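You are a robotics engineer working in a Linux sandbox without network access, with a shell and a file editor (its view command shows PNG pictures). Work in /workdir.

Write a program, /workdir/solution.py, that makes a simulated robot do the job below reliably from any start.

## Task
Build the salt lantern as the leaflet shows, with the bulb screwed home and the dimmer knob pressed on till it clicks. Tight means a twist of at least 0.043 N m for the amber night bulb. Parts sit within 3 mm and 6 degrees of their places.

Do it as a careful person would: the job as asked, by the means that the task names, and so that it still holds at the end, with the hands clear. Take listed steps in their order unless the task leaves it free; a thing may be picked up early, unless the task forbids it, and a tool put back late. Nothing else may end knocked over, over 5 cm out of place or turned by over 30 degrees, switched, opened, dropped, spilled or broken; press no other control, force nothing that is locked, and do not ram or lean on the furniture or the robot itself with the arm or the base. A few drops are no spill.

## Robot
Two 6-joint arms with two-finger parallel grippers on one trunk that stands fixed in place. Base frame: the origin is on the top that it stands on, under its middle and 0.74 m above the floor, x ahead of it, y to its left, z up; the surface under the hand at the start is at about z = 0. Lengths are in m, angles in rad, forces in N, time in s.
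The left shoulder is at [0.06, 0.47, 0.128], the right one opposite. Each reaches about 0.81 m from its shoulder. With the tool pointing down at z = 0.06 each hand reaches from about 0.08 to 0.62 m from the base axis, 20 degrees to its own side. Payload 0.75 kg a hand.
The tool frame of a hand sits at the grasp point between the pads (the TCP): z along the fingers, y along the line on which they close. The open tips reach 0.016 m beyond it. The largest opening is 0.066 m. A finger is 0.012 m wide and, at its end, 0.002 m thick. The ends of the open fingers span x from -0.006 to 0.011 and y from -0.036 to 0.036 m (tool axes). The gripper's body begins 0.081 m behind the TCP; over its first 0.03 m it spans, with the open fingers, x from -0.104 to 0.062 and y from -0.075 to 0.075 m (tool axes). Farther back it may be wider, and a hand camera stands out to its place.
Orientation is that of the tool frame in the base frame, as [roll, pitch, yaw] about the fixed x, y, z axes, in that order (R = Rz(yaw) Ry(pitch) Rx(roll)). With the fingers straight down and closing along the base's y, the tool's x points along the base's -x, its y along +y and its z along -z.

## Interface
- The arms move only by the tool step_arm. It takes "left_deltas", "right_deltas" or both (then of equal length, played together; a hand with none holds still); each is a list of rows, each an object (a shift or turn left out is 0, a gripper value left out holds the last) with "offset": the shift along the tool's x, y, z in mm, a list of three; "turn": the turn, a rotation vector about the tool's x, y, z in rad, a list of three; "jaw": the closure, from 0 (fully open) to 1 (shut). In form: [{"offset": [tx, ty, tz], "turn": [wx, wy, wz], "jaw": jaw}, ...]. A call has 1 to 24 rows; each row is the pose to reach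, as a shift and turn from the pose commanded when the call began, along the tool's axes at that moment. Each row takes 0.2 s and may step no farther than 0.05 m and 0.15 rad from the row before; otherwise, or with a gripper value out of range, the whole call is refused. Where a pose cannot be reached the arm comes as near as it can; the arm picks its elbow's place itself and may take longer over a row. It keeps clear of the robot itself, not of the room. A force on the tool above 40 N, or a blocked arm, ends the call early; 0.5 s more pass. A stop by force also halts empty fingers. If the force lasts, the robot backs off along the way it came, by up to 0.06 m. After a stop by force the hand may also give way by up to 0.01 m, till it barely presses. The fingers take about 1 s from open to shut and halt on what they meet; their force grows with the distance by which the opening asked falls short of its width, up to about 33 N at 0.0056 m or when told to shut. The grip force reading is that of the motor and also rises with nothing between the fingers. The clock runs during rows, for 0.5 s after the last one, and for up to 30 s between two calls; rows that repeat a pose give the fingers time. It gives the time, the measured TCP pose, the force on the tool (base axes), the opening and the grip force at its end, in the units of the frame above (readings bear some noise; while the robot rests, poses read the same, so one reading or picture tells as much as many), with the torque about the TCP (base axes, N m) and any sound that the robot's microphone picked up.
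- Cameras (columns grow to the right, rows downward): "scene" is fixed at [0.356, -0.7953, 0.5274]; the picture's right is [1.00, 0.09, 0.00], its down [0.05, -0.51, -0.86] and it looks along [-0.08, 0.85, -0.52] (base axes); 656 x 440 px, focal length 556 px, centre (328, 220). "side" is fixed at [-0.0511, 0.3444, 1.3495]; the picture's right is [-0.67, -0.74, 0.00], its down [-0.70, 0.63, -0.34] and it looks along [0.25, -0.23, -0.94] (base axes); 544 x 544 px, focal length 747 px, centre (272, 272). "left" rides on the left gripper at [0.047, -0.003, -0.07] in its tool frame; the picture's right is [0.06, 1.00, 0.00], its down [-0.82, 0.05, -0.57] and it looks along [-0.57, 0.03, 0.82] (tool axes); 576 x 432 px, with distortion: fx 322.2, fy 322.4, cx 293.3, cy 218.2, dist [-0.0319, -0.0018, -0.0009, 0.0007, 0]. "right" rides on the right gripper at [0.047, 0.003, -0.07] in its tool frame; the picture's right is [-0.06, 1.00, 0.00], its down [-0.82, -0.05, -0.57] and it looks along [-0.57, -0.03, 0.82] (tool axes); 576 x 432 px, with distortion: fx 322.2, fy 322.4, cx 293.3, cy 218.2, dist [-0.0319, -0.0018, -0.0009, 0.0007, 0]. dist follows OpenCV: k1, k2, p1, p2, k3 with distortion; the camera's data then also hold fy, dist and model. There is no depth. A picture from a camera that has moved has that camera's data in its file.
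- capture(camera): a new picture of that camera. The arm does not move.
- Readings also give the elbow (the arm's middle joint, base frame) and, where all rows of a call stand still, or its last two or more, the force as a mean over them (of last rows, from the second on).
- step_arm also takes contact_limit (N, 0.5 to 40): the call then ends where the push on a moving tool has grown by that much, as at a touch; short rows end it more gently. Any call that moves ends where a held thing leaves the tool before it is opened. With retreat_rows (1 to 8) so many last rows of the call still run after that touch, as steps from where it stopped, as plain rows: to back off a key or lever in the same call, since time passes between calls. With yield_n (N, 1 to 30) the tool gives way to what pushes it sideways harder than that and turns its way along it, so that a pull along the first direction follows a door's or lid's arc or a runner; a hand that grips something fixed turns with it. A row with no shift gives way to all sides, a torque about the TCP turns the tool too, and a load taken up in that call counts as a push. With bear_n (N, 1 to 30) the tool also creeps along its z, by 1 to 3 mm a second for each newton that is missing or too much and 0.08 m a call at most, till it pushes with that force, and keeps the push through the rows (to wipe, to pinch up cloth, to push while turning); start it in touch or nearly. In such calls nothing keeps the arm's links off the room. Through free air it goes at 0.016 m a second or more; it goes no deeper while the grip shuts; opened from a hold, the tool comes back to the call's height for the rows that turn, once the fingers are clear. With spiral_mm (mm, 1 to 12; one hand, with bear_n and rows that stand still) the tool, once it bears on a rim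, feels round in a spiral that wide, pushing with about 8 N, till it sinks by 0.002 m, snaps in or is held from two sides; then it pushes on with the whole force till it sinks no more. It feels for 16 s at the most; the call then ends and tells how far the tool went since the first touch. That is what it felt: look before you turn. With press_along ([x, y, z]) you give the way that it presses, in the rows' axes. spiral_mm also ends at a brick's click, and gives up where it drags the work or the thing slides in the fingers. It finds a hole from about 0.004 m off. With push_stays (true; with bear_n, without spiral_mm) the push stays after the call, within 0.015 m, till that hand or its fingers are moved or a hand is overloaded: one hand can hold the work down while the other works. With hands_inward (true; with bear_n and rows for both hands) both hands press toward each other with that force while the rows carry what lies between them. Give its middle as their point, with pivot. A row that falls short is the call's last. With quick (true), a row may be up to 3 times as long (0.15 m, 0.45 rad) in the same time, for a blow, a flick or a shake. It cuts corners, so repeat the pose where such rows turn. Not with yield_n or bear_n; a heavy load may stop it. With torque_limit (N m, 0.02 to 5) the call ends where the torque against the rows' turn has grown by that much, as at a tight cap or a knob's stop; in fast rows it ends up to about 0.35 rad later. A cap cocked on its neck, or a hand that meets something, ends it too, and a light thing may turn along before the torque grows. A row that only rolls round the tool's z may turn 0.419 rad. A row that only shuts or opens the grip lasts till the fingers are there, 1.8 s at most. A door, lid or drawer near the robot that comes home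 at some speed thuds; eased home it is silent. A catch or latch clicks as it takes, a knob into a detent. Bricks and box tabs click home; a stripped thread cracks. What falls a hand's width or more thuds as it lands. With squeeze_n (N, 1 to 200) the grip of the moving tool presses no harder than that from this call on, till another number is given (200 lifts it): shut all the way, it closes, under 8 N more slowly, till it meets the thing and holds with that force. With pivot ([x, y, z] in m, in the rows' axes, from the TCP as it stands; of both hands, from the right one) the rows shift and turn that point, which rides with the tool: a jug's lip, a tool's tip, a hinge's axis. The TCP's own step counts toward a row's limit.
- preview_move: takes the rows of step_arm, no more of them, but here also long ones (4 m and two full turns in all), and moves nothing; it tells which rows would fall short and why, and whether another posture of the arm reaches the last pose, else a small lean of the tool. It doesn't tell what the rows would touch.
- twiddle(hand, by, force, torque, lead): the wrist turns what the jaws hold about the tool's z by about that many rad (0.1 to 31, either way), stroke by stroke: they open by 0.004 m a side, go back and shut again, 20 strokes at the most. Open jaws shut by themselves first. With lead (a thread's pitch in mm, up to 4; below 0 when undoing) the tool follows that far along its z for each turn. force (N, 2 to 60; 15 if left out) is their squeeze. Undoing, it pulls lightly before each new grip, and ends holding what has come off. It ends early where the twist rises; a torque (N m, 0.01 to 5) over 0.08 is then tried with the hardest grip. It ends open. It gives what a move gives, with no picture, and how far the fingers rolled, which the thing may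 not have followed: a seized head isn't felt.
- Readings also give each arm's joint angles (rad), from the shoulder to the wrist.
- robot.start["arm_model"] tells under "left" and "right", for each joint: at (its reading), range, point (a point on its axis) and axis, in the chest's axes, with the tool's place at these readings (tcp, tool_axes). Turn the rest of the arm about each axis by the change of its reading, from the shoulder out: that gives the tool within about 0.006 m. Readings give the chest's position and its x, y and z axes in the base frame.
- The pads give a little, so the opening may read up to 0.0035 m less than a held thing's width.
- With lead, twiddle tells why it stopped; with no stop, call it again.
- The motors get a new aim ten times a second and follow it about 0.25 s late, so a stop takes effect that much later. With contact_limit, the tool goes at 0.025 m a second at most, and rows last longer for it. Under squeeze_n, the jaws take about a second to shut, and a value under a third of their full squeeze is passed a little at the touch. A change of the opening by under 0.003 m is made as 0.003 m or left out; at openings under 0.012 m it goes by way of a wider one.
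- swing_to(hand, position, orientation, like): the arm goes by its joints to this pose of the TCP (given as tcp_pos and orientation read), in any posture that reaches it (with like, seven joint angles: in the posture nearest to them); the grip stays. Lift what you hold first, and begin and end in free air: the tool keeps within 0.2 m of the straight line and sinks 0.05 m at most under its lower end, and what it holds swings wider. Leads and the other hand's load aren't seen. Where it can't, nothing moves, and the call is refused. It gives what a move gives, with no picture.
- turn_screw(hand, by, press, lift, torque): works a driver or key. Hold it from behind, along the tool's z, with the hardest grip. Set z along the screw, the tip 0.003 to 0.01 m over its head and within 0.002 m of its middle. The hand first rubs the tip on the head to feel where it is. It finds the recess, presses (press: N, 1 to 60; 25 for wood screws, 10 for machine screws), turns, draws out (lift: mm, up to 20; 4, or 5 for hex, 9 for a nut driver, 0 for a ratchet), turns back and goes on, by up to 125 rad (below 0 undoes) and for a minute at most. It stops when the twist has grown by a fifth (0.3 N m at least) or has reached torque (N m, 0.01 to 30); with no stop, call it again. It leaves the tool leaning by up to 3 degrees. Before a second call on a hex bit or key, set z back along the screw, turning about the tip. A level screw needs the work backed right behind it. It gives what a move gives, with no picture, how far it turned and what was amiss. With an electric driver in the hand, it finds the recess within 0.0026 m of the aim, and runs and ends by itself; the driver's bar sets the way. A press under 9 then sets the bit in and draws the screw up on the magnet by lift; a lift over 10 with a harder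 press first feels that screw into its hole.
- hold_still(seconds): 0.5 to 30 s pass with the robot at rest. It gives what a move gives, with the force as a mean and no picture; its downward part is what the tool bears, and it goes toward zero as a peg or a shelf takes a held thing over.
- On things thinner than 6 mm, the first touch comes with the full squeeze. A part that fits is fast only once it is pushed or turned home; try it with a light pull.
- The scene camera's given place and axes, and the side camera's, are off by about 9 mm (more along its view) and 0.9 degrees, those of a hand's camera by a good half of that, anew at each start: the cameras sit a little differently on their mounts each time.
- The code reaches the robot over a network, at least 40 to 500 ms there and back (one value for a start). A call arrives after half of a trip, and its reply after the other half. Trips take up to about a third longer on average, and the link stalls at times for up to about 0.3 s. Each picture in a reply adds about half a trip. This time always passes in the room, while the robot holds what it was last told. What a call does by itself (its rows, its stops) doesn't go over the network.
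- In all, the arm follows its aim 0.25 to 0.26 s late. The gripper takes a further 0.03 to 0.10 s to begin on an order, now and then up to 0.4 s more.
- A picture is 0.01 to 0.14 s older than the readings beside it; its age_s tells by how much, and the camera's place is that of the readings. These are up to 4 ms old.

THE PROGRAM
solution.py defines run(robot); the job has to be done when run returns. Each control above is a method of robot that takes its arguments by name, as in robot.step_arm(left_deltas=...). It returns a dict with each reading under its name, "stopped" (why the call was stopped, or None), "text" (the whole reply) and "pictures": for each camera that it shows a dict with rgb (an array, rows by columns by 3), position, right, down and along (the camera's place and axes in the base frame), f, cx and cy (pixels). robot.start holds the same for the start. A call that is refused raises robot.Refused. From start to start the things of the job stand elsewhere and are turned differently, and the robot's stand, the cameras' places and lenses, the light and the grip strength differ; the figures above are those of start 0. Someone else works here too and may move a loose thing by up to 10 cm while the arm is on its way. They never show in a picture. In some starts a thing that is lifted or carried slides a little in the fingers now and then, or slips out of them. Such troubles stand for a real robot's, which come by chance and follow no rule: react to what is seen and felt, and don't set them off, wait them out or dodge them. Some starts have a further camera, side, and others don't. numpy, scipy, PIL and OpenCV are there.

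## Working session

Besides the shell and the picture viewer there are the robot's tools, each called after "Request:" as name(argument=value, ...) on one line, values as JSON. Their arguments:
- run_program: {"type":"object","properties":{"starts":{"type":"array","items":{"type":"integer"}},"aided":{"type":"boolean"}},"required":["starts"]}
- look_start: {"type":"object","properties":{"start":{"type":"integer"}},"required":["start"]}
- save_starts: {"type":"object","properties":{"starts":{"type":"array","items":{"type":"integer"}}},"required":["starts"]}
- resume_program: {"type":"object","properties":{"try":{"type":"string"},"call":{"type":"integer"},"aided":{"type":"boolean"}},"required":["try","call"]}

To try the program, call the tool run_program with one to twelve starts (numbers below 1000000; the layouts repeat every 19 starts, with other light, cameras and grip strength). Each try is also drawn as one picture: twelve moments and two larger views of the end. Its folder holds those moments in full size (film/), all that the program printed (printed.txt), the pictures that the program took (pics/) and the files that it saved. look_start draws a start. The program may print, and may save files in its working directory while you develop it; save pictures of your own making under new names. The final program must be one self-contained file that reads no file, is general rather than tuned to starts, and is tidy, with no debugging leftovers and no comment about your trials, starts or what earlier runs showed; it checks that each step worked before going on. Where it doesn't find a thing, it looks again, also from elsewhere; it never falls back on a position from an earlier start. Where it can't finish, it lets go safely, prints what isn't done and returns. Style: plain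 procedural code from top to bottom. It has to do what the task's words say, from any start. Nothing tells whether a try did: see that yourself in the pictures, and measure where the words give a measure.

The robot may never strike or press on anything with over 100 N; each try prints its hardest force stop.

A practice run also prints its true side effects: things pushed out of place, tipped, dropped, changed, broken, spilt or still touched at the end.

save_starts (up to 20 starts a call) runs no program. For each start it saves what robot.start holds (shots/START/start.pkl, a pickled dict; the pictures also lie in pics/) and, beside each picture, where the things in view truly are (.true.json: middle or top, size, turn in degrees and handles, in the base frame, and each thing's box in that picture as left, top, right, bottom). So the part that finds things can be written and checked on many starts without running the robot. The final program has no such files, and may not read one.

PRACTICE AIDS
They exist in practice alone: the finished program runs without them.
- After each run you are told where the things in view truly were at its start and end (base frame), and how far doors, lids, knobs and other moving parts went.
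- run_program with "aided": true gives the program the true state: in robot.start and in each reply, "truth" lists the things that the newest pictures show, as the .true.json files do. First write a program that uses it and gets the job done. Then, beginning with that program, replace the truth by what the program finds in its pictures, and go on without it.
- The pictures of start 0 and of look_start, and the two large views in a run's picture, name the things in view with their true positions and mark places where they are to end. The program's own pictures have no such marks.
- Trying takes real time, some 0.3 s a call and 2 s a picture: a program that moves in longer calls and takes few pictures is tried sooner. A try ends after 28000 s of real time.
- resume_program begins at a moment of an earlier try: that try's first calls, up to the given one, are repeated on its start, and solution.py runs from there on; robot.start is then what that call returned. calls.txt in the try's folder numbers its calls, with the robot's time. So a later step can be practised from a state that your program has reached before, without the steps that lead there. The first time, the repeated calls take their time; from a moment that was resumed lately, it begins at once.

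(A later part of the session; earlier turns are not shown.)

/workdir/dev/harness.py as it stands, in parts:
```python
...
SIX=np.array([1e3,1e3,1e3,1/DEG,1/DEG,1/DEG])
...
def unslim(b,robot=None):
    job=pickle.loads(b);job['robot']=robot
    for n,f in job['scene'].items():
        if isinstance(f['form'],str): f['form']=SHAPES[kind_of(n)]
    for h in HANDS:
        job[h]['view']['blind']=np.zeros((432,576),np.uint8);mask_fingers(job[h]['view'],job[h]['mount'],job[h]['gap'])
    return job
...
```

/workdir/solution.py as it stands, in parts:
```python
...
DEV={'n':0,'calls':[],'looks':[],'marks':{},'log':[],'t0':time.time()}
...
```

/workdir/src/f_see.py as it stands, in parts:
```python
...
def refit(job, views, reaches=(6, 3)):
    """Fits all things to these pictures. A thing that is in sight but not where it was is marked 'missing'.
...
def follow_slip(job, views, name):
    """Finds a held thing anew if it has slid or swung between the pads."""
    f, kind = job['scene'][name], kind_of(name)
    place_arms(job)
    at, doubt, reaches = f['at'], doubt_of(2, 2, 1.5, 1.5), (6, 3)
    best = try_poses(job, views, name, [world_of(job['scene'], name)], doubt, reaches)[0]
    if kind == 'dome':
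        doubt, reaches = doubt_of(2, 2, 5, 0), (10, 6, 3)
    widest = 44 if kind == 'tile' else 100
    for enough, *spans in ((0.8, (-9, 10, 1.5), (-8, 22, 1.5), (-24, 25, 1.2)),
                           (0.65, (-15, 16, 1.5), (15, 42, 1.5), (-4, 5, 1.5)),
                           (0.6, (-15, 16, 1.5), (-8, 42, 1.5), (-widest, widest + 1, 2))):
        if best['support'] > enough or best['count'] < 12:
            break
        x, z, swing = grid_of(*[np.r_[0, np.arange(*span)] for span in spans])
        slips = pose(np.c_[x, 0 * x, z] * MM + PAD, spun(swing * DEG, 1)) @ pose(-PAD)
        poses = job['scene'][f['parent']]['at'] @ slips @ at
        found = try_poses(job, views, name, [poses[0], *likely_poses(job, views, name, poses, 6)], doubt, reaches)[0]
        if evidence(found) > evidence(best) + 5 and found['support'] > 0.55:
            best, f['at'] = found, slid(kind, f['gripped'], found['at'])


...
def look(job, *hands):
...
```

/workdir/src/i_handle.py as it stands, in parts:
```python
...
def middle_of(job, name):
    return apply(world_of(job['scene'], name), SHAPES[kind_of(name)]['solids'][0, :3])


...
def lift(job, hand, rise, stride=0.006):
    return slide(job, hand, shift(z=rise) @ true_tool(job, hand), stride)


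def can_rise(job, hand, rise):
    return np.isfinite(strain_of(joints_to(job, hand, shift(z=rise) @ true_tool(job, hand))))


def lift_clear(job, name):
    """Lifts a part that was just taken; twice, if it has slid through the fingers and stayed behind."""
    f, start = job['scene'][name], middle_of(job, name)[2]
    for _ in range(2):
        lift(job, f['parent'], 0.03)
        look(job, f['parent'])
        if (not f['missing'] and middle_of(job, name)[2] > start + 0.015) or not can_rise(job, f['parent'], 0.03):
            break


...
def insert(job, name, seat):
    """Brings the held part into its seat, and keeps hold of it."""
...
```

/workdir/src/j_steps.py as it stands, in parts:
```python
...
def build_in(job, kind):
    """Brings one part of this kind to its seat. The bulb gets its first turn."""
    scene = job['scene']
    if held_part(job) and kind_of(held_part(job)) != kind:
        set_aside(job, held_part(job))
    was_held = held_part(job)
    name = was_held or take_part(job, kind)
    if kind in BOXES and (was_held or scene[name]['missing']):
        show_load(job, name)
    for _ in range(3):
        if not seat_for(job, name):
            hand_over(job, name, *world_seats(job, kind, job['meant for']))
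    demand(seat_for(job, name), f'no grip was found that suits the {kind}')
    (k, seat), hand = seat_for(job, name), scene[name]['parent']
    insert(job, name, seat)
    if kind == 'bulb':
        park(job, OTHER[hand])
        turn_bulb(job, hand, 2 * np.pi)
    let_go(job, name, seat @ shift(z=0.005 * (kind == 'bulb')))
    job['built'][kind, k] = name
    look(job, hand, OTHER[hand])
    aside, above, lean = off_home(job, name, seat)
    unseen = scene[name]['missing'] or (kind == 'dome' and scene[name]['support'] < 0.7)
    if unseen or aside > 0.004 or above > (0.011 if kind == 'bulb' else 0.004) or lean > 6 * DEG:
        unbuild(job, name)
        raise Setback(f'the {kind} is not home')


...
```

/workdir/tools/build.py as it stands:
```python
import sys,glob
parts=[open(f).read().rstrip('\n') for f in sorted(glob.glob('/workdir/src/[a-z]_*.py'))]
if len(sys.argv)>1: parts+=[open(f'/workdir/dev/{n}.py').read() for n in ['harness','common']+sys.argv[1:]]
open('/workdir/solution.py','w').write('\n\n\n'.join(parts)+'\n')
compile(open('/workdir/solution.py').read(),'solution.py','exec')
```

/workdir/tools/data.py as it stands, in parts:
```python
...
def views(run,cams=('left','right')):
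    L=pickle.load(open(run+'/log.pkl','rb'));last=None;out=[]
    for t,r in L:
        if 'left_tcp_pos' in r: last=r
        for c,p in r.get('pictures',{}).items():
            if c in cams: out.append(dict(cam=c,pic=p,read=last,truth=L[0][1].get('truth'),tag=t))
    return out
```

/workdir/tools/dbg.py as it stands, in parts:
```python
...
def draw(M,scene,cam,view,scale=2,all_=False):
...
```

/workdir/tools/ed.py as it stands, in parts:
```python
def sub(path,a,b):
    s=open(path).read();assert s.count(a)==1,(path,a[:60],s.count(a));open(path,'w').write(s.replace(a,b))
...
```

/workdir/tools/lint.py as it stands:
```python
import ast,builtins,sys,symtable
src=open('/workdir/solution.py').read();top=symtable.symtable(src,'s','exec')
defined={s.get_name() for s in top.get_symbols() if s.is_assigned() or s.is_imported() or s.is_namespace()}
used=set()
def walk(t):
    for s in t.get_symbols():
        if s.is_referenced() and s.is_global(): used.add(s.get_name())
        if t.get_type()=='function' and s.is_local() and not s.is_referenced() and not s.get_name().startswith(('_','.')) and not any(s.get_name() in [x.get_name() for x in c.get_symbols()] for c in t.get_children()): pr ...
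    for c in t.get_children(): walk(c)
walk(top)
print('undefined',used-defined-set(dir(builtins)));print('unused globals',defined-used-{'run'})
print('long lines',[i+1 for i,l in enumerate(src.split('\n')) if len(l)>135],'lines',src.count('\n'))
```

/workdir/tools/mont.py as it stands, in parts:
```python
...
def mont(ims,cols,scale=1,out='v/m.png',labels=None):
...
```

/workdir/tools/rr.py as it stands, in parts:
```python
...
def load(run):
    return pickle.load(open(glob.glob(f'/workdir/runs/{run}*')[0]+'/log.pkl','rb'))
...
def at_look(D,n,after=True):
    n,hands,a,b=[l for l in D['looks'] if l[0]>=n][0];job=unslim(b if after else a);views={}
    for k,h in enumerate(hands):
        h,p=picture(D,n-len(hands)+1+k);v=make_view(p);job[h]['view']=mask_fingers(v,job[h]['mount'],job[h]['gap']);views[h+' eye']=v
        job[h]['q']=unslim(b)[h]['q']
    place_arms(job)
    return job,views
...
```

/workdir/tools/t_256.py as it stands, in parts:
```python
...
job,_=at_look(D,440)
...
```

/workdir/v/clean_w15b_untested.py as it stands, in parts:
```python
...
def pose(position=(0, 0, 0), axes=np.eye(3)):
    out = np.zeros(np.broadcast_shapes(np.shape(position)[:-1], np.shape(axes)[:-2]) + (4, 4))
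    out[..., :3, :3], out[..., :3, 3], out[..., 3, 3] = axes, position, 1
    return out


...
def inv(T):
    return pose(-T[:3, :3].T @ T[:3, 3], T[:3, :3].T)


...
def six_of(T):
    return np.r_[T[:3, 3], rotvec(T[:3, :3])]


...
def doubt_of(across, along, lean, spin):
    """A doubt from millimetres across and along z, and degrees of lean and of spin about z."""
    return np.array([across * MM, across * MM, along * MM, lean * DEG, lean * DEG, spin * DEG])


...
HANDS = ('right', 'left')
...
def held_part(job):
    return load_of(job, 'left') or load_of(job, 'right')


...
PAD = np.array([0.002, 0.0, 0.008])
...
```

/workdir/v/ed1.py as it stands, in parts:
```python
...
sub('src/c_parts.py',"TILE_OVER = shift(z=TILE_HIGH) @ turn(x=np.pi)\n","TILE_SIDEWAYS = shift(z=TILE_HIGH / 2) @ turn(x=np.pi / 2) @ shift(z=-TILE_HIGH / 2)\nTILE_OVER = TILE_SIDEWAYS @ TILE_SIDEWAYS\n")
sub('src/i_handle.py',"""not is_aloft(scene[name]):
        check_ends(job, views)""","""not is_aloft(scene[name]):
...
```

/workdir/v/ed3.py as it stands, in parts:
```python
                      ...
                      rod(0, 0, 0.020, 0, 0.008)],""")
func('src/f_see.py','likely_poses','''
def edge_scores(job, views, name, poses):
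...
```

Request:
run_program(starts=[248,250,253,254,255,258], aided=true)

```text
start 248: the program ran to its end; ended at 1435 s after 497 calls; force stops 0; side effects: none; picture: runs/052_start248/film.png
truly, at the start (base frame, m): lantern plinth middle [0.304, 0.041, 0.034], turned 12.0 degrees; brass reflector middle [0.218, -0.157, 0.012], turned -29.0 degrees; grooved post middle [0.371, -0.1, 0.069], turned -90.0 degrees; grooved post middle [0.371, -0.17, 0.069], turned -90.0 degrees; grooved post middle [0.441, -0.1, 0.069], turned -90.0 degrees; grooved post middle [0.441, -0.17, 0.069], turned -90.0 degrees; salt tile middle [0.281, 0.225, 0.056], turned -90.0 degrees; salt tile middle [0.331, 0.225, 0.056], turned -90.0 degrees; salt tile middle [0.381, 0.225, 0.056], turned -90.0 degrees; salt tile middle [0.431, 0.225, 0.056], turned -90.0 degrees; lantern roof middle [0.336, 0.385, 0.026], turned -90.0 degrees; salt dome middle [0.237, -0.296, 0.027], turned -46.0 degrees; amber night bulb middle [0.434, -0.283, 0.019], turned 44.0 degrees; brass dimmer knob middle [0.488, -0.254, 0.014], turned -160.0 degrees; project board middle [0.356, 0.05, 0.011], turned -90.0 degrees; lantern leaflet middle [0.618, 0.028, 0.133], turned -90.0 degrees
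truly, at the end (base frame, m): lantern plinth middle [0.304, 0.042, 0.034], turned 12.0 degrees; brass reflector middle [0.301, 0.059, 0.042], turned 88.0 degrees; grooved post middle [0.342, 0.123, 0.085], turned 12.0 degrees; grooved post middle [0.237, 0.102, 0.085], turned 102.0 degrees; grooved post middle [0.364, 0.018, 0.085], turned -77.0 degrees; grooved post middle [0.259, -0.004, 0.085], turned -168.0 degrees; salt tile middle [0.12, 0.248, 0.05], turned -180.0 degrees; salt tile middle [0.331, 0.225, 0.056], turned -90.0 degrees; salt tile middle [0.381, 0.225, 0.056], turned -90.0 degrees; salt tile middle [0.431, 0.225, 0.056], turned -90.0 degrees; lantern roof middle [0.336, 0.385, 0.026], turned -90.0 degrees; salt dome middle [0.237, -0.296, 0.027], turned -46.0 degrees; amber night bulb middle [0.3, 0.059, 0.078], turned -107.0 degrees; brass dimmer knob middle [0.32, -0.034, 0.044], turned 73.0 degrees; tray middle [0.306, -0.8, 0.018], turned -90.0 degrees
Setback: (practice) show post.
Setback: (practice) show post.
Setback: what lies there does not look like the tile.
Setback: the tile is not seen in the hand.
Setback: the tile is not seen in the hand.
Setback: the tile is not seen in the hand.
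Setback: the tile is not seen in the hand.
Setback: the tile is not seen in the hand.
Setback: the tile is not seen in the hand.
Setback: the tile is not seen in the hand.
Setback: the tile is not seen in the hand.
Setback: the tile is not seen in the hand.
Setback: the tile is not seen in the hand.
Setback: the tile is not seen in the hand.
Not done: tile, tile, tile, tile, roof, dome.

start 250: the program ran to its end; ended at 1599 s after 680 calls; force stops 0; side effects: none; picture: runs/052_start250/film.png
truly, at the start (base frame, m): lantern plinth middle [0.325, 0.108, 0.034], turned -100.0 degrees; brass reflector middle [0.241, -0.134, 0.012], turned 18.0 degrees; grooved post middle [0.373, -0.054, 0.069], turned -90.0 degrees; grooved post middle [0.373, -0.124, 0.069], turned -90.0 degrees; grooved post middle [0.443, -0.054, 0.069], turned -90.0 degrees; grooved post middle [0.443, -0.124, 0.069], turned -90.0 degrees; salt tile middle [0.283, 0.271, 0.056], turned -90.0 degrees; salt tile middle [0.333, 0.271, 0.056], turned -90.0 degrees; salt tile middle [0.383, 0.271, 0.056], turned -90.0 degrees; salt tile middle [0.433, 0.271, 0.056], turned -90.0 degrees; lantern roof middle [0.339, 0.431, 0.026], turned -90.0 degrees; salt dome middle [0.239, -0.249, 0.027], turned -99.0 degrees; amber night bulb middle [0.383, -0.314, 0.019], turned 155.0 degrees; brass dimmer knob middle [0.204, -0.02, 0.008], turned -113.0 degrees; project board middle [0.358, 0.096, 0.011], turned -90.0 degrees; lantern leaflet middle [0.611, 0.1, 0.133], turned -90.0 degrees
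truly, at the end (base frame, m): lantern plinth middle [0.324, 0.109, 0.034], turned -100.0 degrees; brass reflector middle [0.342, 0.105, 0.042], turned -83.0 degrees; grooved post middle [0.404, 0.149, 0.085], turned -10.0 degrees; grooved post middle [0.298, 0.168, 0.085], turned 80.0 degrees; grooved post middle [0.386, 0.043, 0.085], turned -100.0 degrees; grooved post middle [0.28, 0.062, 0.085], turned 170.0 degrees; salt tile middle [0.397, 0.097, 0.086], turned -100.0 degrees; salt tile middle [0.351, 0.161, 0.086], turned -10.0 degrees; salt tile middle [0.287, 0.116, 0.086], turned 80.0 degrees; salt tile middle [0.332, 0.05, 0.086], turned -10.0 degrees; lantern roof middle [0.343, 0.105, 0.144], turned -100.0 degrees; salt dome middle [0.342, 0.106, 0.163], turned 160.0 degrees; amber night bulb middle [0.342, 0.105, 0.078], turned 49.0 degrees; brass dimmer knob middle [0.247, 0.122, 0.044], turned 139.0 degrees; tray middle [0.306, -0.75, 0.018], turned -90.0 degrees; pillow mist middle [0.136, -0.72, 0.046], turned -90.0 degrees
Setback: (practice) show post.
Setback: (practice) show post.
Setback: (practice) show tile.
Setback: (practice) show roof.
The lantern is built.

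start 253: the program ran to its end; ended at 1488 s after 615 calls; force stops 0; side effects: none; picture: runs/052_start253/film.png
truly, at the start (base frame, m): lantern plinth middle [0.332, 0.053, 0.034], turned -91.0 degrees; brass reflector middle [0.216, -0.159, 0.012], turned 176.0 degrees; grooved post middle [0.363, -0.097, 0.069], turned -91.0 degrees; grooved post middle [0.362, -0.167, 0.069], turned -91.0 degrees; grooved post middle [0.433, -0.098, 0.069], turned -91.0 degrees; grooved post middle [0.432, -0.168, 0.069], turned -91.0 degrees; salt tile middle [0.278, 0.229, 0.056], turned -91.0 degrees; salt tile middle [0.328, 0.228, 0.056], turned -91.0 degrees; salt tile middle [0.378, 0.228, 0.056], turned -91.0 degrees; salt tile middle [0.428, 0.227, 0.056], turned -91.0 degrees; lantern roof middle [0.335, 0.388, 0.026], turned -91.0 degrees; salt dome middle [0.195, -0.256, 0.025], turned 61.0 degrees; amber night bulb middle [0.417, -0.353, 0.019], turned -143.0 degrees; brass dimmer knob middle [0.372, -0.336, 0.014], turned 54.0 degrees; project board middle [0.35, 0.053, 0.011], turned -91.0 degrees; lantern leaflet middle [0.616, 0.064, 0.133], turned -92.0 degrees
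truly, at the end (base frame, m): lantern plinth middle [0.332, 0.054, 0.034], turned -90.0 degrees; brass reflector middle [0.35, 0.055, 0.042], turned -93.0 degrees; grooved post middle [0.404, 0.108, 0.085], turned 0.0 degrees; grooved post middle [0.296, 0.109, 0.085], turned 90.0 degrees; grooved post middle [0.295, 0.001, 0.085], turned 179.0 degrees; grooved post middle [0.403, 0.0, 0.085], turned -90.0 degrees; salt tile middle [0.293, 0.056, 0.086], turned 90.0 degrees; salt tile middle [0.349, 0.111, 0.086], turned -1.0 degrees; salt tile middle [0.405, 0.054, 0.086], turned -90.0 degrees; salt tile middle [0.348, -0.001, 0.086], turned -1.0 degrees; lantern roof middle [0.35, 0.055, 0.144], turned 89.0 degrees; salt dome middle [0.349, 0.055, 0.163], turned -31.0 degrees; amber night bulb middle [0.35, 0.054, 0.078], turned 76.0 degrees; brass dimmer knob middle [0.254, 0.055, 0.044], turned -112.0 degrees; pillow mist middle [0.136, -0.77, 0.046], turned -90.0 degrees; tray middle [0.306, -0.8, 0.018], turned -90.0 degrees
Setback: (practice) show post.
Setback: (practice) show post.
Setback: the tile has swung in the fingers.
Setback: (practice) show tile.
Setback: (practice) show roof.
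The lantern is built.

start 254: the program ran to its end; ended at 1458 s after 637 calls; force stops 0; side effects: none; picture: runs/052_start254/film.png
truly, at the start (base frame, m): lantern plinth middle [0.255, 0.133, 0.034], turned 90.0 degrees; brass reflector middle [0.172, -0.143, 0.012], turned 84.0 degrees; grooved post middle [0.321, -0.05, 0.069], turned -90.0 degrees; grooved post middle [0.321, -0.12, 0.069], turned -90.0 degrees; grooved post middle [0.391, -0.05, 0.069], turned -90.0 degrees; grooved post middle [0.391, -0.12, 0.069], turned -90.0 degrees; salt tile middle [0.231, 0.275, 0.056], turned -90.0 degrees; salt tile middle [0.281, 0.275, 0.056], turned -90.0 degrees; salt tile middle [0.331, 0.275, 0.056], turned -90.0 degrees; salt tile middle [0.381, 0.275, 0.056], turned -90.0 degrees; lantern roof middle [0.286, 0.435, 0.026], turned -90.0 degrees; salt dome middle [0.21, -0.28, 0.027], turned -162.0 degrees; amber night bulb middle [0.359, -0.288, 0.019], turned -175.0 degrees; brass dimmer knob middle [0.179, -0.058, 0.014], turned -143.0 degrees; project board middle [0.306, 0.1, 0.011], turned -90.0 degrees; lantern leaflet middle [0.563, 0.184, 0.133], turned -89.0 degrees
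truly, at the end (base frame, m): lantern plinth middle [0.255, 0.132, 0.034], turned 90.0 degrees; brass reflector middle [0.237, 0.132, 0.042], turned 176.0 degrees; grooved post middle [0.291, 0.186, 0.085], turned 0.0 degrees; grooved post middle [0.182, 0.078, 0.085], turned -180.0 degrees; grooved post middle [0.183, 0.186, 0.085], turned 90.0 degrees; grooved post middle [0.29, 0.078, 0.085], turned -90.0 degrees; salt tile middle [0.292, 0.132, 0.086], turned -90.0 degrees; salt tile middle [0.181, 0.132, 0.086], turned 90.0 degrees; salt tile middle [0.237, 0.188, 0.086], turned 0.0 degrees; salt tile middle [0.236, 0.076, 0.086], turned 0.0 degrees; lantern roof middle [0.237, 0.132, 0.144], turned 0.0 degrees; salt dome middle [0.237, 0.133, 0.163], turned 110.0 degrees; amber night bulb middle [0.237, 0.132, 0.078], turned -149.0 degrees; brass dimmer knob middle [0.333, 0.132, 0.044], turned -7.0 degrees; tray middle [0.256, -0.75, 0.018], turned -90.0 degrees; lantern leaflet middle [0.563, 0.184, 0.133], turned -89.0 degrees
Setback: (practice) show post.
Setback: (practice) show post.
Setback: the tile has swung in the fingers.
Setback: (practice) show tile.
Setback: (practice) show roof.
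The lantern is built.

start 255: the program ran to its end; ended at 1747 s after 643 calls; force stops 1, the hardest at 40 N; side effects: none; picture: runs/052_start255/film.png
truly, at the start (base frame, m): lantern plinth middle [0.331, -0.048, 0.034], turned -112.0 degrees; brass reflector middle [0.107, -0.251, 0.006], turned 134.0 degrees; grooved post middle [0.371, -0.2, 0.069], turned -90.0 degrees; grooved post middle [0.371, -0.27, 0.069], turned -90.0 degrees; grooved post middle [0.441, -0.2, 0.069], turned -90.0 degrees; grooved post middle [0.441, -0.27, 0.069], turned -90.0 degrees; salt tile middle [0.281, 0.125, 0.056], turned -90.0 degrees; salt tile middle [0.331, 0.125, 0.056], turned -90.0 degrees; salt tile middle [0.381, 0.125, 0.056], turned -90.0 degrees; salt tile middle [0.431, 0.125, 0.056], turned -90.0 degrees; lantern roof middle [0.336, 0.285, 0.026], turned -90.0 degrees; salt dome middle [0.222, -0.399, 0.027], turned -175.0 degrees; amber night bulb middle [0.314, -0.3, 0.019], turned -28.0 degrees; brass dimmer knob middle [0.355, -0.377, 0.014], turned -175.0 degrees; project board middle [0.356, -0.049, 0.011], turned -90.0 degrees; lantern leaflet middle [0.621, -0.091, 0.133], turned -90.0 degrees
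truly, at the end (base frame, m): lantern plinth middle [0.328, -0.053, 0.034], turned -113.0 degrees; brass reflector middle [0.344, -0.06, 0.042], turned 22.0 degrees; grooved post middle [0.274, -0.088, 0.085], turned 157.0 degrees; grooved post middle [0.416, -0.03, 0.085], turned -23.0 degrees; grooved post middle [0.316, 0.011, 0.085], turned 66.0 degrees; grooved post middle [0.374, -0.13, 0.085], turned -114.0 degrees; salt tile middle [0.396, -0.082, 0.086], turned -113.0 degrees; salt tile middle [0.294, -0.038, 0.086], turned -113.0 degrees; salt tile middle [0.323, -0.11, 0.086], turned 157.0 degrees; salt tile middle [0.367, -0.008, 0.086], turned -23.0 degrees; lantern roof middle [0.346, -0.059, 0.144], turned -23.0 degrees; salt dome middle [0.346, -0.059, 0.163], turned 73.0 degrees; amber night bulb middle [0.345, -0.06, 0.078], turned 0.0 degrees; brass dimmer knob middle [0.256, -0.022, 0.044], turned 74.0 degrees
Setback: (practice) show post.
Setback: (practice) show post.
Setback: the tile cannot be handed over.
Setback: (practice) show tile.
Setback: (practice) show roof.
The lantern is built.

start 258: the program ran to its end; ended at 1545 s after 670 calls; force stops 0; side effects: none; picture: runs/052_start258/film.png
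truly, at the start (base frame, m): lantern plinth middle [0.288, 0.0, 0.034], turned -90.0 degrees; brass reflector middle [0.042, -0.22, 0.006], turned -109.0 degrees; grooved post middle [0.321, -0.15, 0.069], turned -90.0 degrees; grooved post middle [0.321, -0.22, 0.069], turned -90.0 degrees; grooved post middle [0.391, -0.15, 0.069], turned -90.0 degrees; grooved post middle [0.391, -0.22, 0.069], turned -90.0 degrees; salt tile middle [0.231, 0.175, 0.056], turned -90.0 degrees; salt tile middle [0.281, 0.175, 0.056], turned -90.0 degrees; salt tile middle [0.331, 0.175, 0.056], turned -90.0 degrees; salt tile middle [0.381, 0.175, 0.056], turned -90.0 degrees; lantern roof middle [0.286, 0.335, 0.026], turned -90.0 degrees; salt dome middle [0.159, -0.355, 0.026], turned 132.0 degrees; amber night bulb middle [0.139, 0.091, 0.013], turned -155.0 degrees; brass dimmer knob middle [0.41, -0.381, 0.014], turned -52.0 degrees; project board middle [0.306, 0.0, 0.011], turned -90.0 degrees; lantern leaflet middle [0.564, -0.024, 0.133], turned -91.0 degrees
truly, at the end (base frame, m): lantern plinth middle [0.289, 0.002, 0.034], turned -89.0 degrees; brass reflector middle [0.306, 0.002, 0.042], turned 162.0 degrees; grooved post middle [0.36, 0.057, 0.085], turned 2.0 degrees; grooved post middle [0.362, -0.051, 0.085], turned -89.0 degrees; grooved post middle [0.254, -0.053, 0.085], turned -179.0 degrees; grooved post middle [0.252, 0.055, 0.085], turned 91.0 degrees; salt tile middle [0.308, -0.053, 0.086], turned -179.0 degrees; salt tile middle [0.363, 0.002, 0.086], turned -89.0 degrees; salt tile middle [0.306, 0.057, 0.086], turned 1.0 degrees; salt tile middle [0.251, 0.0, 0.086], turned 91.0 degrees; lantern roof middle [0.307, 0.002, 0.144], turned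 91.0 degrees; salt dome middle [0.306, 0.002, 0.163], turned -154.0 degrees; amber night bulb middle [0.307, 0.002, 0.078], turned -63.0 degrees; brass dimmer knob middle [0.211, 0.001, 0.044], turned -140.0 degrees
Setback: (practice) show post.
Setback: (practice) show post.
Setback: (practice) show tile.
Setback: (practice) show roof.
Setback: the fingers did not get hold of the dome.
Setback: the dome is turned otherwise than it seemed.
The lantern is built.
```

```bash
cd /workdir; cp v/clean_w15a.py solution.py; awk '/PICK tile/{f=1} f' runs/052_start248/log.txt | cut -c1-175 | head -70
```

```text
[373] PICK tile 0 left tilt -10 z 56
[377]    eye tile 0 [ 0.  -0.8  0.   0.1 -0.  -0.5] 0.99/87
[379]    eye tile 0 [ 0.1 -0.1 -0.  -0.   0.  -0.2] 0.93/84
[382]    got [1.3 0.  0.8] F [-0.2  0.4  3.3] gap 11.3
[384] LOOSE tile 0 [ 4.1 -1.  25.   0.1 -0.   0. ]
[387]    look  off  slip [-4.4  0.1 21.   0.2 15.  -0.3] 0.65/69
[389]    look  off  slip [-10.2   0.1  46.1   0.3  17.3  -0.4] 0.63/76
[389] LIFTED tile 0 [-10.2   0.1  46.1   0.3  17.3  -0.4] False
[392]    look  off  slip [-8.   0.1 37.   0.2 26.8 -0.2] 0.64/78
[392] PICK tile 0 right tilt -120 z 35
[396]    eye tile 0 [-0.5 -0.3  0.7  0.3  0.2 -0.2] 0.74/73
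[398]    eye tile 0 [-0.5  0.1 -0.5 -2.1 -1.6 -1.4] 0.60/78
[398] SETBACK tile what lies there does not look like the tile
[398] MARK step 13 cpu 60.93 wall 974.75
[398] SHOW tile 0 left
[407]    look  off [-150.9   70.3  163.8    5.9   32.3  165. ] slip [-8.   0.1 37.   0.2 26.8 -0.2] 0.33/140
[407] SHOWN [True, True]
[407] SETBACK tile the tile is not seen in the hand
[407] MARK step 14 cpu 65.03 wall 1000.04
[407] SHOW tile 0 left
[415]    look  off [-151.1   71.2  163.7    6.2   32.1  164.8] slip [-8.   0.1 37.   0.2 26.8 -0.2] 0.25/161
[415] SHOWN [True, True]
[415] SETBACK tile the tile is not seen in the hand
[415] MARK step 15 cpu 68.21 wall 1019.88
[415] SHOW tile 0 left
[422]    look  off [-150.9   71.4  165.4    5.9   32.   165.2] slip [-8.   0.1 37.   0.2 26.8 -0.2] 0.30/157
[422] SHOWN [True, True]
[422] SETBACK tile the tile is not seen in the hand
[422] MARK step 16 cpu 71.38 wall 1038.47
[422] SHOW tile 0 left
[430]    look  off [-151.3   68.9  164.8    6.    32.5  164.7] slip [-8.   0.1 37.   0.2 26.8 -0.2] 0.24/206
[430] SHOWN [True, True]
[430] SETBACK tile the tile is not seen in the hand
[430] MARK step 17 cpu 74.58 wall 1061.52
[430] SHOW tile 0 left
[439]    look  off [-151.9   73.2  163.4    5.7   32.   165. ] slip [-8.   0.1 37.   0.2 26.8 -0.2] 0.27/164
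[439] SHOWN [True, True]
[439] SETBACK tile the tile is not seen in the hand
[439] MARK step 18 cpu 77.79 wall 1086.46
[439] SHOW tile 0 left
[446]    look  off [-150.6   71.1  164.1    6.2   32.1  164.9] slip [-8.   0.1 37.   0.2 26.8 -0.2] 0.29/156
[446] SHOWN [True, True]
[446] SETBACK tile the tile is not seen in the hand
[446] MARK step 19 cpu 80.84 wall 1107.49
[446] SHOW tile 0 left
[454]    look  off [-151.7   71.   165.8    5.4   32.3  165.2] slip [-8.   0.1 37.   0.2 26.8 -0.2] 0.27/207
[454] SHOWN [True, True]
[454] SETBACK tile the tile is not seen in the hand
[454] MARK step 20 cpu 84.00 wall 1133.58
[454] SHOW tile 0 left
[463]    look  off [-151.1   70.2  163.7    6.1   32.3  164.8] slip [-8.   0.1 37.   0.2 26.8 -0.2] 0.27/165
[463] SHOWN [True, True]
[463] SETBACK tile the tile is not seen in the hand
[463] MARK step 21 cpu 87.27 wall 1161.36
[463] SHOW tile 0 left
[470]    look  off [-149.8   71.   164.3    5.8   32.2  164.8] slip [-8.   0.1 37.   0.2 26.8 -0.2] 0.28/156
[470] SHOWN [True, True]
[470] SETBACK tile the tile is not seen in the hand
[470] MARK step 22 cpu 90.34 wall 1183.05
[470] SHOW tile 0 left
[478]    look  off [-151.7   70.6  164.9    5.7   31.9  165.1] slip [-8.   0.1 37.   0.2 26.8 -0.2] 0.23/206
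[478] SHOWN [True, True]
[478] SETBACK tile the tile is not seen in the hand
[478] MARK step 23 cpu 93.78 wall 1209.61
[478] SHOW tile 0 left
[487]    look  off [-150.9   69.8  164.1    6.3   32.5  164.8] slip [-8.   0.1 37.   0.2 26.8 -0.2] 0.25/165
[487] SHOWN [True, True]
[487] SETBACK tile the tile is not seen in the hand
[487] ASIDE tile 0
[492] look ('left',) [False] tile0:0.71/72
```

```bash
cd /workdir; for s in 250 253 254 255 258; do echo == $s; grep -h "LOOSE\|LIFTED \(post\|tile\)\|SHOW\|SETBACK\|SAYS.*force\|ENTER tile" runs/052_start$s/log.txt | grep -v "LIFTED.*\[ *-\?[01]\.[0-9]* *-\?0\.[0-9]* *-\?[01]\.[0-9]* " | cut -c1-130; done
```

```text
== 250
[236] LIFTED post 2 [ 2.1  0.2 -0.9  0.9  3.8 -0.2] False
[274] LOOSE post 1 [-11.6  -0.4  21.1   0.1   0.6   0. ]
[279] LIFTED post 1 [-14.7   0.2  31.7  -0.3  -9.    0.3] False
[318] SETBACK post (practice) show post
[318] SHOW post 3 left
[325] SHOWN [True, True]
[362] SETBACK post (practice) show post
[362] SHOW post 0 right
[370] SHOWN [True, True]
[403] LOOSE tile 0 [-0.7 -1.  27.7  0.1  0.3 -0. ]
[408] LIFTED tile 0 [-10.    0.1  23.6   0.4  20.6  -0.3] True
[408] SHOW tile 0 left
[415] SHOWN [True, True]
[427] ENTER tile 0 True 8.93
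[450] LOOSE tile 3 [ -4.6  -0.9  11.9   0.  -24.6  -0.2]
[455] LIFTED tile 3 [ -5.7   0.1  12.2   0.4 -23.4   0. ] False
[503] ENTER tile 3 True 8.36
[524] LOOSE tile 1 [ 0.1 -0.5 28.1  0.2  0.1  0. ]
[529] SHOW tile 1 left
[535] SHOWN [True, True]
[547] ENTER tile 1 True 7.74
[570] LIFTED tile 2 [-2.1  0.1 21.9  0.3  9.7  0.4] False
[574] SETBACK tile (practice) show tile
[574] SHOW tile 2 left
[582] SHOWN [True, True]
[594] ENTER tile 2 True 8.66
[617] SETBACK roof (practice) show roof
[617] SHOW roof left
[624] SHOWN [True, False]
== 253
[246] LOOSE post 3 [-9.7  0.2 26.6  0.1 -0.2  0. ]
[251] LIFTED post 3 [-9.4  0.3 26.9 -0.5 -0.8 -0.6] False
[291] SETBACK post (practice) show post
[295] SHOW post 0 right
[302] SHOWN [True, True]
[334] LIFTED post 1 [-0.1 -0.3 -4.1 -1.2  0.5  0.2] False
[339] SETBACK post (practice) show post
[339] SHOW post 1 right
[347] SHOWN [True, True]
[378] LOOSE tile 1 [ 8.6  1.4 23.4  0.1 -0.3 -0.1]
[383] LIFTED tile 1 [ 8.3 -0.1 22.7 -0.3 -0.4 -0.2] False
[393] ENTER tile 1 True 8.67
[415] LOOSE tile 0 [ -0.6  -0.   14.9  -0.1 -25.1  -0. ]
[420] LIFTED tile 0 [-8.9 -0.  10.1 -0.1 -8.6 -0.2] False
[427] SETBACK tile the tile has swung in the fingers
[427] SHOW tile 0 left
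[434] SHOWN [True, True]
[445] ENTER tile 0 True 8.14
[467] LOOSE tile 2 [ 9.   0.2 24.   0.  -0.2 -0.3]
[472] SHOW tile 2 left
[477] SHOWN [True, True]
[488] ENTER tile 2 True 8.92
[512] SETBACK tile (practice) show tile
[512] SHOW tile 3 left
[519] SHOWN [True, True]
[530] ENTER tile 3 True 9.29
[554] SETBACK roof (practice) show roof
[554] SHOW roof left
[561] SHOWN [True, True]
== 254
[259] LOOSE post 1 [-7.1 -0.7 22.5  0.3  0.5  0.1]
[264] LIFTED post 1 [-7.6  0.5 19.2  0.5 -0.3  0.1] False
[298] SETBACK post (practice) show post
[298] SHOW post 0 right
[305] SHOWN [True, True]
[338] LIFTED post 3 [ 0.2 -0.1 -2.5 -0.8 -0.1 -0.2] False
[342] SETBACK post (practice) show post
[342] SHOW post 3 right
[350] SHOWN [True, True]
[385] LOOSE tile 2 [ 0.  -0.2 27.4  0.   0.1 -0.1]
[390] LIFTED tile 2 [-1.5 -0.  27.7 -0.  -0.8  0. ] False
[405] ENTER tile 2 True 7.76
[427] LOOSE tile 1 [ -6.    0.1  13.4   0.1 -24.7   0.1]
[432] LIFTED tile 1 [ -8.7   0.   13.1   0.  -24.2  -0. ] False
[443] ENTER tile 1 True 7.37
[465] LOOSE tile 3 [ 0.2 -1.5 23.7 -0.1 -0.1  0. ]
[476] SETBACK tile the tile has swung in the fingers
[476] SHOW tile 3 left
[485] SHOWN [True, True]
[496] ENTER tile 3 True 8.96
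[519] SETBACK tile (practice) show tile
[519] SHOW tile 0 left
[526] SHOWN [True, True]
[537] ENTER tile 0 True 9.08
[563] SETBACK roof (practice) show roof
[563] SHOW roof left
[572] SHOWN [True, True]
== 255
[274] LOOSE post 1 [ 5.8 -0.1 29.7 -0.  -0.1 -0.1]
[279] LIFTED post 1 [ 6.2 -0.2 30.4  0.1  0.2 -0.4] False
[314] SETBACK post (practice) show post
[314] SHOW post 2 right
[321] SHOWN [True, True]
[357] SETBACK post (practice) show post
[357] SHOW post 0 right
[365] SHOWN [True, True]
[396] LOOSE tile 0 [ 9.7 -0.9 25.3  0.1 -0.2 -0.1]
[399] LIFTED tile 0 [ 1.9 -0.1  5.1 -0.1 16.7 -0.2] False
[400] SAYS step_arm stopped in row 13 (right hand): the force on the tool passed its limit at 40 N (the readings are from after th
[402] SETBACK tile the tile cannot be handed over
[402] SHOW tile 0 right
[410] SHOWN [True, True]
[421] ENTER tile 0 True 9.62
[442] LOOSE tile 2 [10.5 -2.4 -0.3 -0.2 25.8  0.7]
[447] SHOW tile 2 right
[454] SHOWN [True, True]
[465] ENTER tile 2 True 6.78
[486] LOOSE tile 1 [ 9.3 -1.  24.6  0.4 -0.1  0. ]
[491] SHOW tile 1 left
[497] SHOWN [True, True]
[513] ENTER tile 1 True 6.91
[535] SETBACK tile (practice) show tile
[535] SHOW tile 3 left
[541] SHOWN [True, True]
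[552] ENTER tile 3 True 8.26
[575] SETBACK roof (practice) show roof
[575] SHOW roof left
[583] SHOWN [True, False]
== 258
[203] LIFTED post 2 [-1.7 -0.3 -2.   0.9 -1.7  0.5] False
[243] LOOSE post 0 [-6.  -0.  24.8  0.1 -0.2  0.1]
[248] LIFTED post 0 [-6.1  0.  25.5  0.1  0.2 -0.5] False
[282] SETBACK post (practice) show post
[282] SHOW post 1 right
[290] SHOWN [True, True]
[324] SETBACK post (practice) show post
[324] SHOW post 3 right
[333] SHOWN [True, True]
[367] LOOSE tile 0 [-3.5  0.  -3.8  0.1 -0.7  0. ]
[372] LIFTED tile 0 [-4.3 -0.2 -6.8 -0.2 -1.2  0.1] False
[387] ENTER tile 0 True 7.09
[410] LOOSE tile 2 [ -1.4   0.8  14.5  -0.1 -25.    0.1]
[415] LIFTED tile 2 [  5.7  -0.1  16.4  -0.2 -25.   -0.2] False
[434] ENTER tile 2 True 9.40
[458] LOOSE tile 1 [ 9.8  0.2 25.7 -0.2  0.1 -0.2]
[463] SHOW tile 1 left
[469] SHOWN [True, True]
[485] ENTER tile 1 True 6.00
[510] SETBACK tile (practice) show tile
[510] SHOW tile 3 left
[518] SHOWN [True, True]
[533] ENTER tile 3 True 6.90
[558] SETBACK roof (practice) show roof
[558] SHOW roof left
[565] SHOWN [True, False]
[593] SETBACK dome the fingers did not get hold of the dome
[614] SETBACK dome the dome is turned otherwise than it seemed
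```

```bash
cd /workdir; python3 - <<'E'
import sys;sys.path.insert(0,'tools')
from ed import sub
sub('src/f_see.py',"""    for enough, *spans in ((0.8, (-9, 10, 1.5), (-8, 22, 1.5), (-24, 25, 1.2)),
                           (0.65, (-15, 16, 1.5), (15, 42, 1.5), (-4, 5, 1.5)),
                           (0.6, (-15, 16, 1.5), (-8, 42, 1.5), (-widest, widest + 1, 2))):
        if best['support'] > enough or best['count'] < 12:
            break
""","""    near, along = ((-9, 10, 1.5), (-8, 22, 1.5), (-24, 25, 1.2)), ((-15, 16, 1.5), (15, 42, 1.5), (-4, 5, 1.5))
    wide = (-15, 16, 1.5), (-8, 42, 1.5), (-widest, widest + 1, 2)
    for enough, start, spans in ((0.8, at, near), (0.7, f['gripped'], along), (0.6, f['gripped'], wide), (0.6, at, wide)):
        if best['support'] > enough or best['count'] < 12:
            break
""")
sub('src/f_see.py',"""['at'] @ slips @ at
""","""['at'] @ slips @ start
""")
sub('src/i_handle.py',"""def lift_clear(job, name):
    \"\"\"Lifts a part that was just taken; twice, if it has slid through the fingers and stayed behind.\"\"\"
    f, start = job['scene'][name], middle_of(job, name)[2]
    for _ in range(2):
        lift(job, f['parent'], 0.03)
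        look(job, f['parent'])
        if (not f['missing'] and middle_of(job, name)[2] > start + 0.015) or not can_rise(job, f['parent'], 0.03):
            break
""","""def has_slid(f):
    \"\"\"Whether a held part is not seen, or is seen well off the pose in which it was gripped.\"\"\"
    slip = six_of(pose(-PAD) @ f['at'] @ inv(f['gripped']) @ pose(PAD))
    return f['missing'] or (np.abs(slip) > doubt_of(7, 7, 10, 10)).any()


def lift_clear(job, name):
    \"\"\"Lifts a part that was just taken; twice if it has slid in the fingers, since it may have stayed behind.\"\"\"
    f = job['scene'][name]
    for _ in range(2):
        lift(job, f['parent'], 0.03)
        look(job, f['parent'])
        if not has_slid(f) or not can_rise(job, f['parent'], 0.03):
            break
""")
sub('src/j_steps.py',"""(was_held or scene[name]['missing'])""","""(was_held or has_slid(scene[name]))""")
E
grep -n "def follow_slip" -A24 src/f_see.py; grep -n "def doubt_of" -A4 src/*.py
cat > tools/t_show.py <<'E'
import sys;sys.path.insert(0,'/workdir/tools')
from rr import *
np.set_printoptions(precision=1,suppress=True,linewidth=200)
D=load(sys.argv[1])
for m in map(int,sys.argv[2:]):
    n,hands,a,b=[l for l in D['looks'] if l[0]>=m][0];ja=unslim(b);_,views=at_look(D,n);job=unslim(a);name=held_part(job)
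    for k in ('fix','spread'): job[k]=ja[k]
    for h in HANDS: job[h]=ja[h]
    follow_slip(job,views,name);refit(job,views);g=job['scene'][name]
    print(n,len(views),f"{g['support']:.2f}/{g['count']}",six_of(pose(-PAD)@g['at']@inv(g['gripped'])@pose(PAD))*SIX,has_slid(g))
E
python3 tools/t_show.py 052_start248 387 389 407 415 422 430 & python3 tools/t_show.py 052_start255 399 410 447 454; wait; python3 tools/t_256.py 424 432,433
```

```text
195:def follow_slip(job, views, name):
196-    """Finds a held thing anew if it has slid or swung between the pads."""
197-    f, kind = job['scene'][name], kind_of(name)
198-    place_arms(job)
199-    at, doubt, reaches = f['at'], doubt_of(2, 2, 1.5, 1.5), (6, 3)
200-    best = try_poses(job, views, name, [world_of(job['scene'], name)], doubt, reaches)[0]
201-    if kind == 'dome':
202-        doubt, reaches = doubt_of(2, 2, 5, 0), (10, 6, 3)
203-    widest = 44 if kind == 'tile' else 100
204-    near, along = ((-9, 10, 1.5), (-8, 22, 1.5), (-24, 25, 1.2)), ((-15, 16, 1.5), (15, 42, 1.5), (-4, 5, 1.5))
205-    wide = (-15, 16, 1.5), (-8, 42, 1.5), (-widest, widest + 1, 2)
206-    for enough, start, spans in ((0.8, at, near), (0.7, f['gripped'], along), (0.6, f['gripped'], wide), (0.6, at, wide)):
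207-        if best['support'] > enough or best['count'] < 12:
208-            break
209-        x, z, swing = grid_of(*[np.r_[0, np.arange(*span)] for span in spans])
210-        slips = pose(np.c_[x, 0 * x, z] * MM + PAD, spun(swing * DEG, 1)) @ pose(-PAD)
211-        poses = job['scene'][f['parent']]['at'] @ slips @ start
212-        found = try_poses(job, views, name, [poses[0], *likely_poses(job, views, name, poses, 6)], doubt, reaches)[0]
213-        if evidence(found) > evidence(best) + 5 and found['support'] > 0.55:
214-            best, f['at'] = found, slid(kind, f['gripped'], found['at'])
215-
216-
217-def dome_poses(job, views):
218-    """The likeliest poses of the dome near its present place, in whatever attitude."""
219-    k, middle = np.arange(150), shift(z=0.016)
src/b_edges.py:185:def doubt_of(across, along, lean, spin):
src/b_edges.py-186-    """A doubt from millimetres across and along z, and degrees of lean and of spin about z."""
src/b_edges.py-187-    return np.array([across * MM, across * MM, along * MM, lean * DEG, lean * DEG, spin * DEG])
src/b_edges.py-188-
src/b_edges.py-189-
399 1 0.56/18 [ 1.9 -0.1  5.1 -0.1 16.7 -0.2] True
410 2 0.92/212 [ -6.7  -0.1  39.2   0.  -17.5   0.5] True
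447 1 0.36/47 [0. 0. 0. 0. 0. 0.] True
454 2 0.94/100 [10.8 -0.   0.1  0.2 21.5 -0.1] True
387 1 0.71/82 [-11.5  -0.   34.1   0.2   1.4  -0.4] True
389 1 0.56/18 [-5.   0.  29.1  0.1 32.3  0. ] True
407 2 0.92/132 [ 8.3  0.1 42.  -0.  -0.1 -0. ] True
415 2 0.85/161 [ 8.2  0.1 42.4 -0.  -0.1 -0. ] True
422 2 0.97/153 [ 8.5  0.  42.  -0.  -0.  -0.1] True
430 2 0.87/163 [ 8.4  0.1 41.9 -0.1  0.3 -0.1] True
tile 2 {('knob', 0): 'knob', ('reflector', 0): 'reflector', ('bulb', 0): 'bulb', ('post', 3): 'post 1', ('post', 0): 'post 3', ('post', 1): 'post 0', ('post', 2): 'post 2', ('tile', 1): 'tile 3'} [  11.3    0.    64.4 -122.  -122.    10.7]
[ 0.2  1.2 -1.1 -0.1 -0.1 -0.4]
424 [True] 0.81/53 False slip [ 0.9  0.  25.7  0.  -1.  -0.2] 0.7s
432,433 [True, True] 0.98/139 False slip [ -8.   -0.   27.9   0.3 -26.5   0.3] 1.0s
```

```bash
cd /workdir; python3 tools/build.py; python3 tools/lint.py | tail -3; cp solution.py v/clean_w15b.py; cp v/clean_w15a.py solution.py; cat >> tools/t_show.py <<'E'
    globals().setdefault('ims',[]).append(dbg.draw(M,job['scene'],hands[-1]+' eye',views[hands[-1]+' eye'],1))
mont(ims,3,0.85,'v/a.png',sys.argv[2:])
E
python3 tools/t_show.py 052_start248 387 407 422 >/dev/null; timeout 170 python3 tools/t_slip.py 040 049 051
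```

```text
undefined set()
unused globals set()
long lines [] lines 2994
040_start214 227 post 3 1 0.66/96 0.82/103 [ 2.  -0.2 -0.8 -0.8 -2.2 -0.8]
040_start219 531 dome 1 0.58/62 0.53/86 [-2.9 -0.1 17.5 -8.6 15.   3.3]
040_start219 577 dome 2 0.64/157 0.68/150 [ 0.6 -0.5  0.7 -0.3  5.7  3.2]
980 looks with a load 36 weak
```

View /workdir/v/a.png

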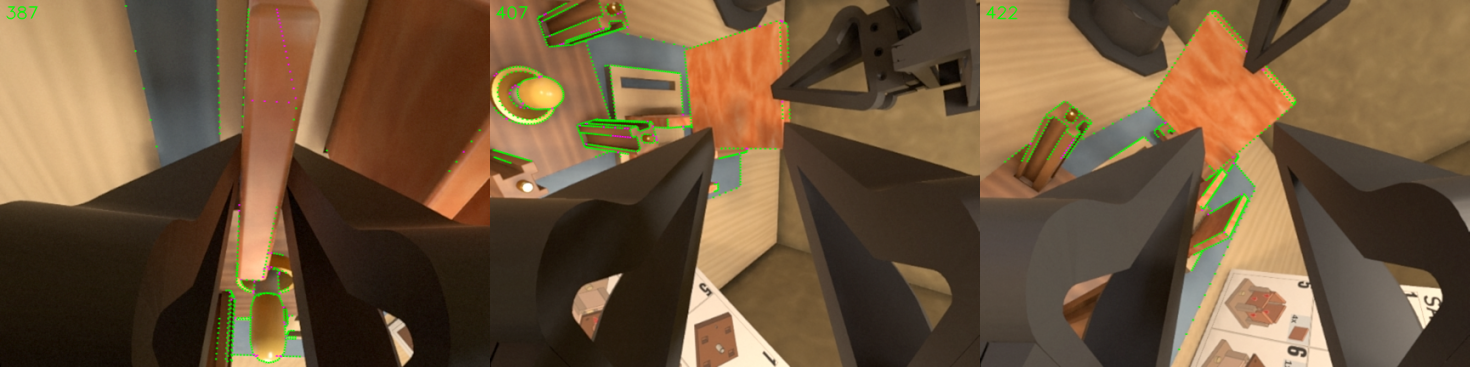

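```bash
cd /workdir; cp v/clean_w15b.py solution.py; cp -r src v/src_w15b; grep -c "DEV\|truth" solution.py
```

```text
0
```

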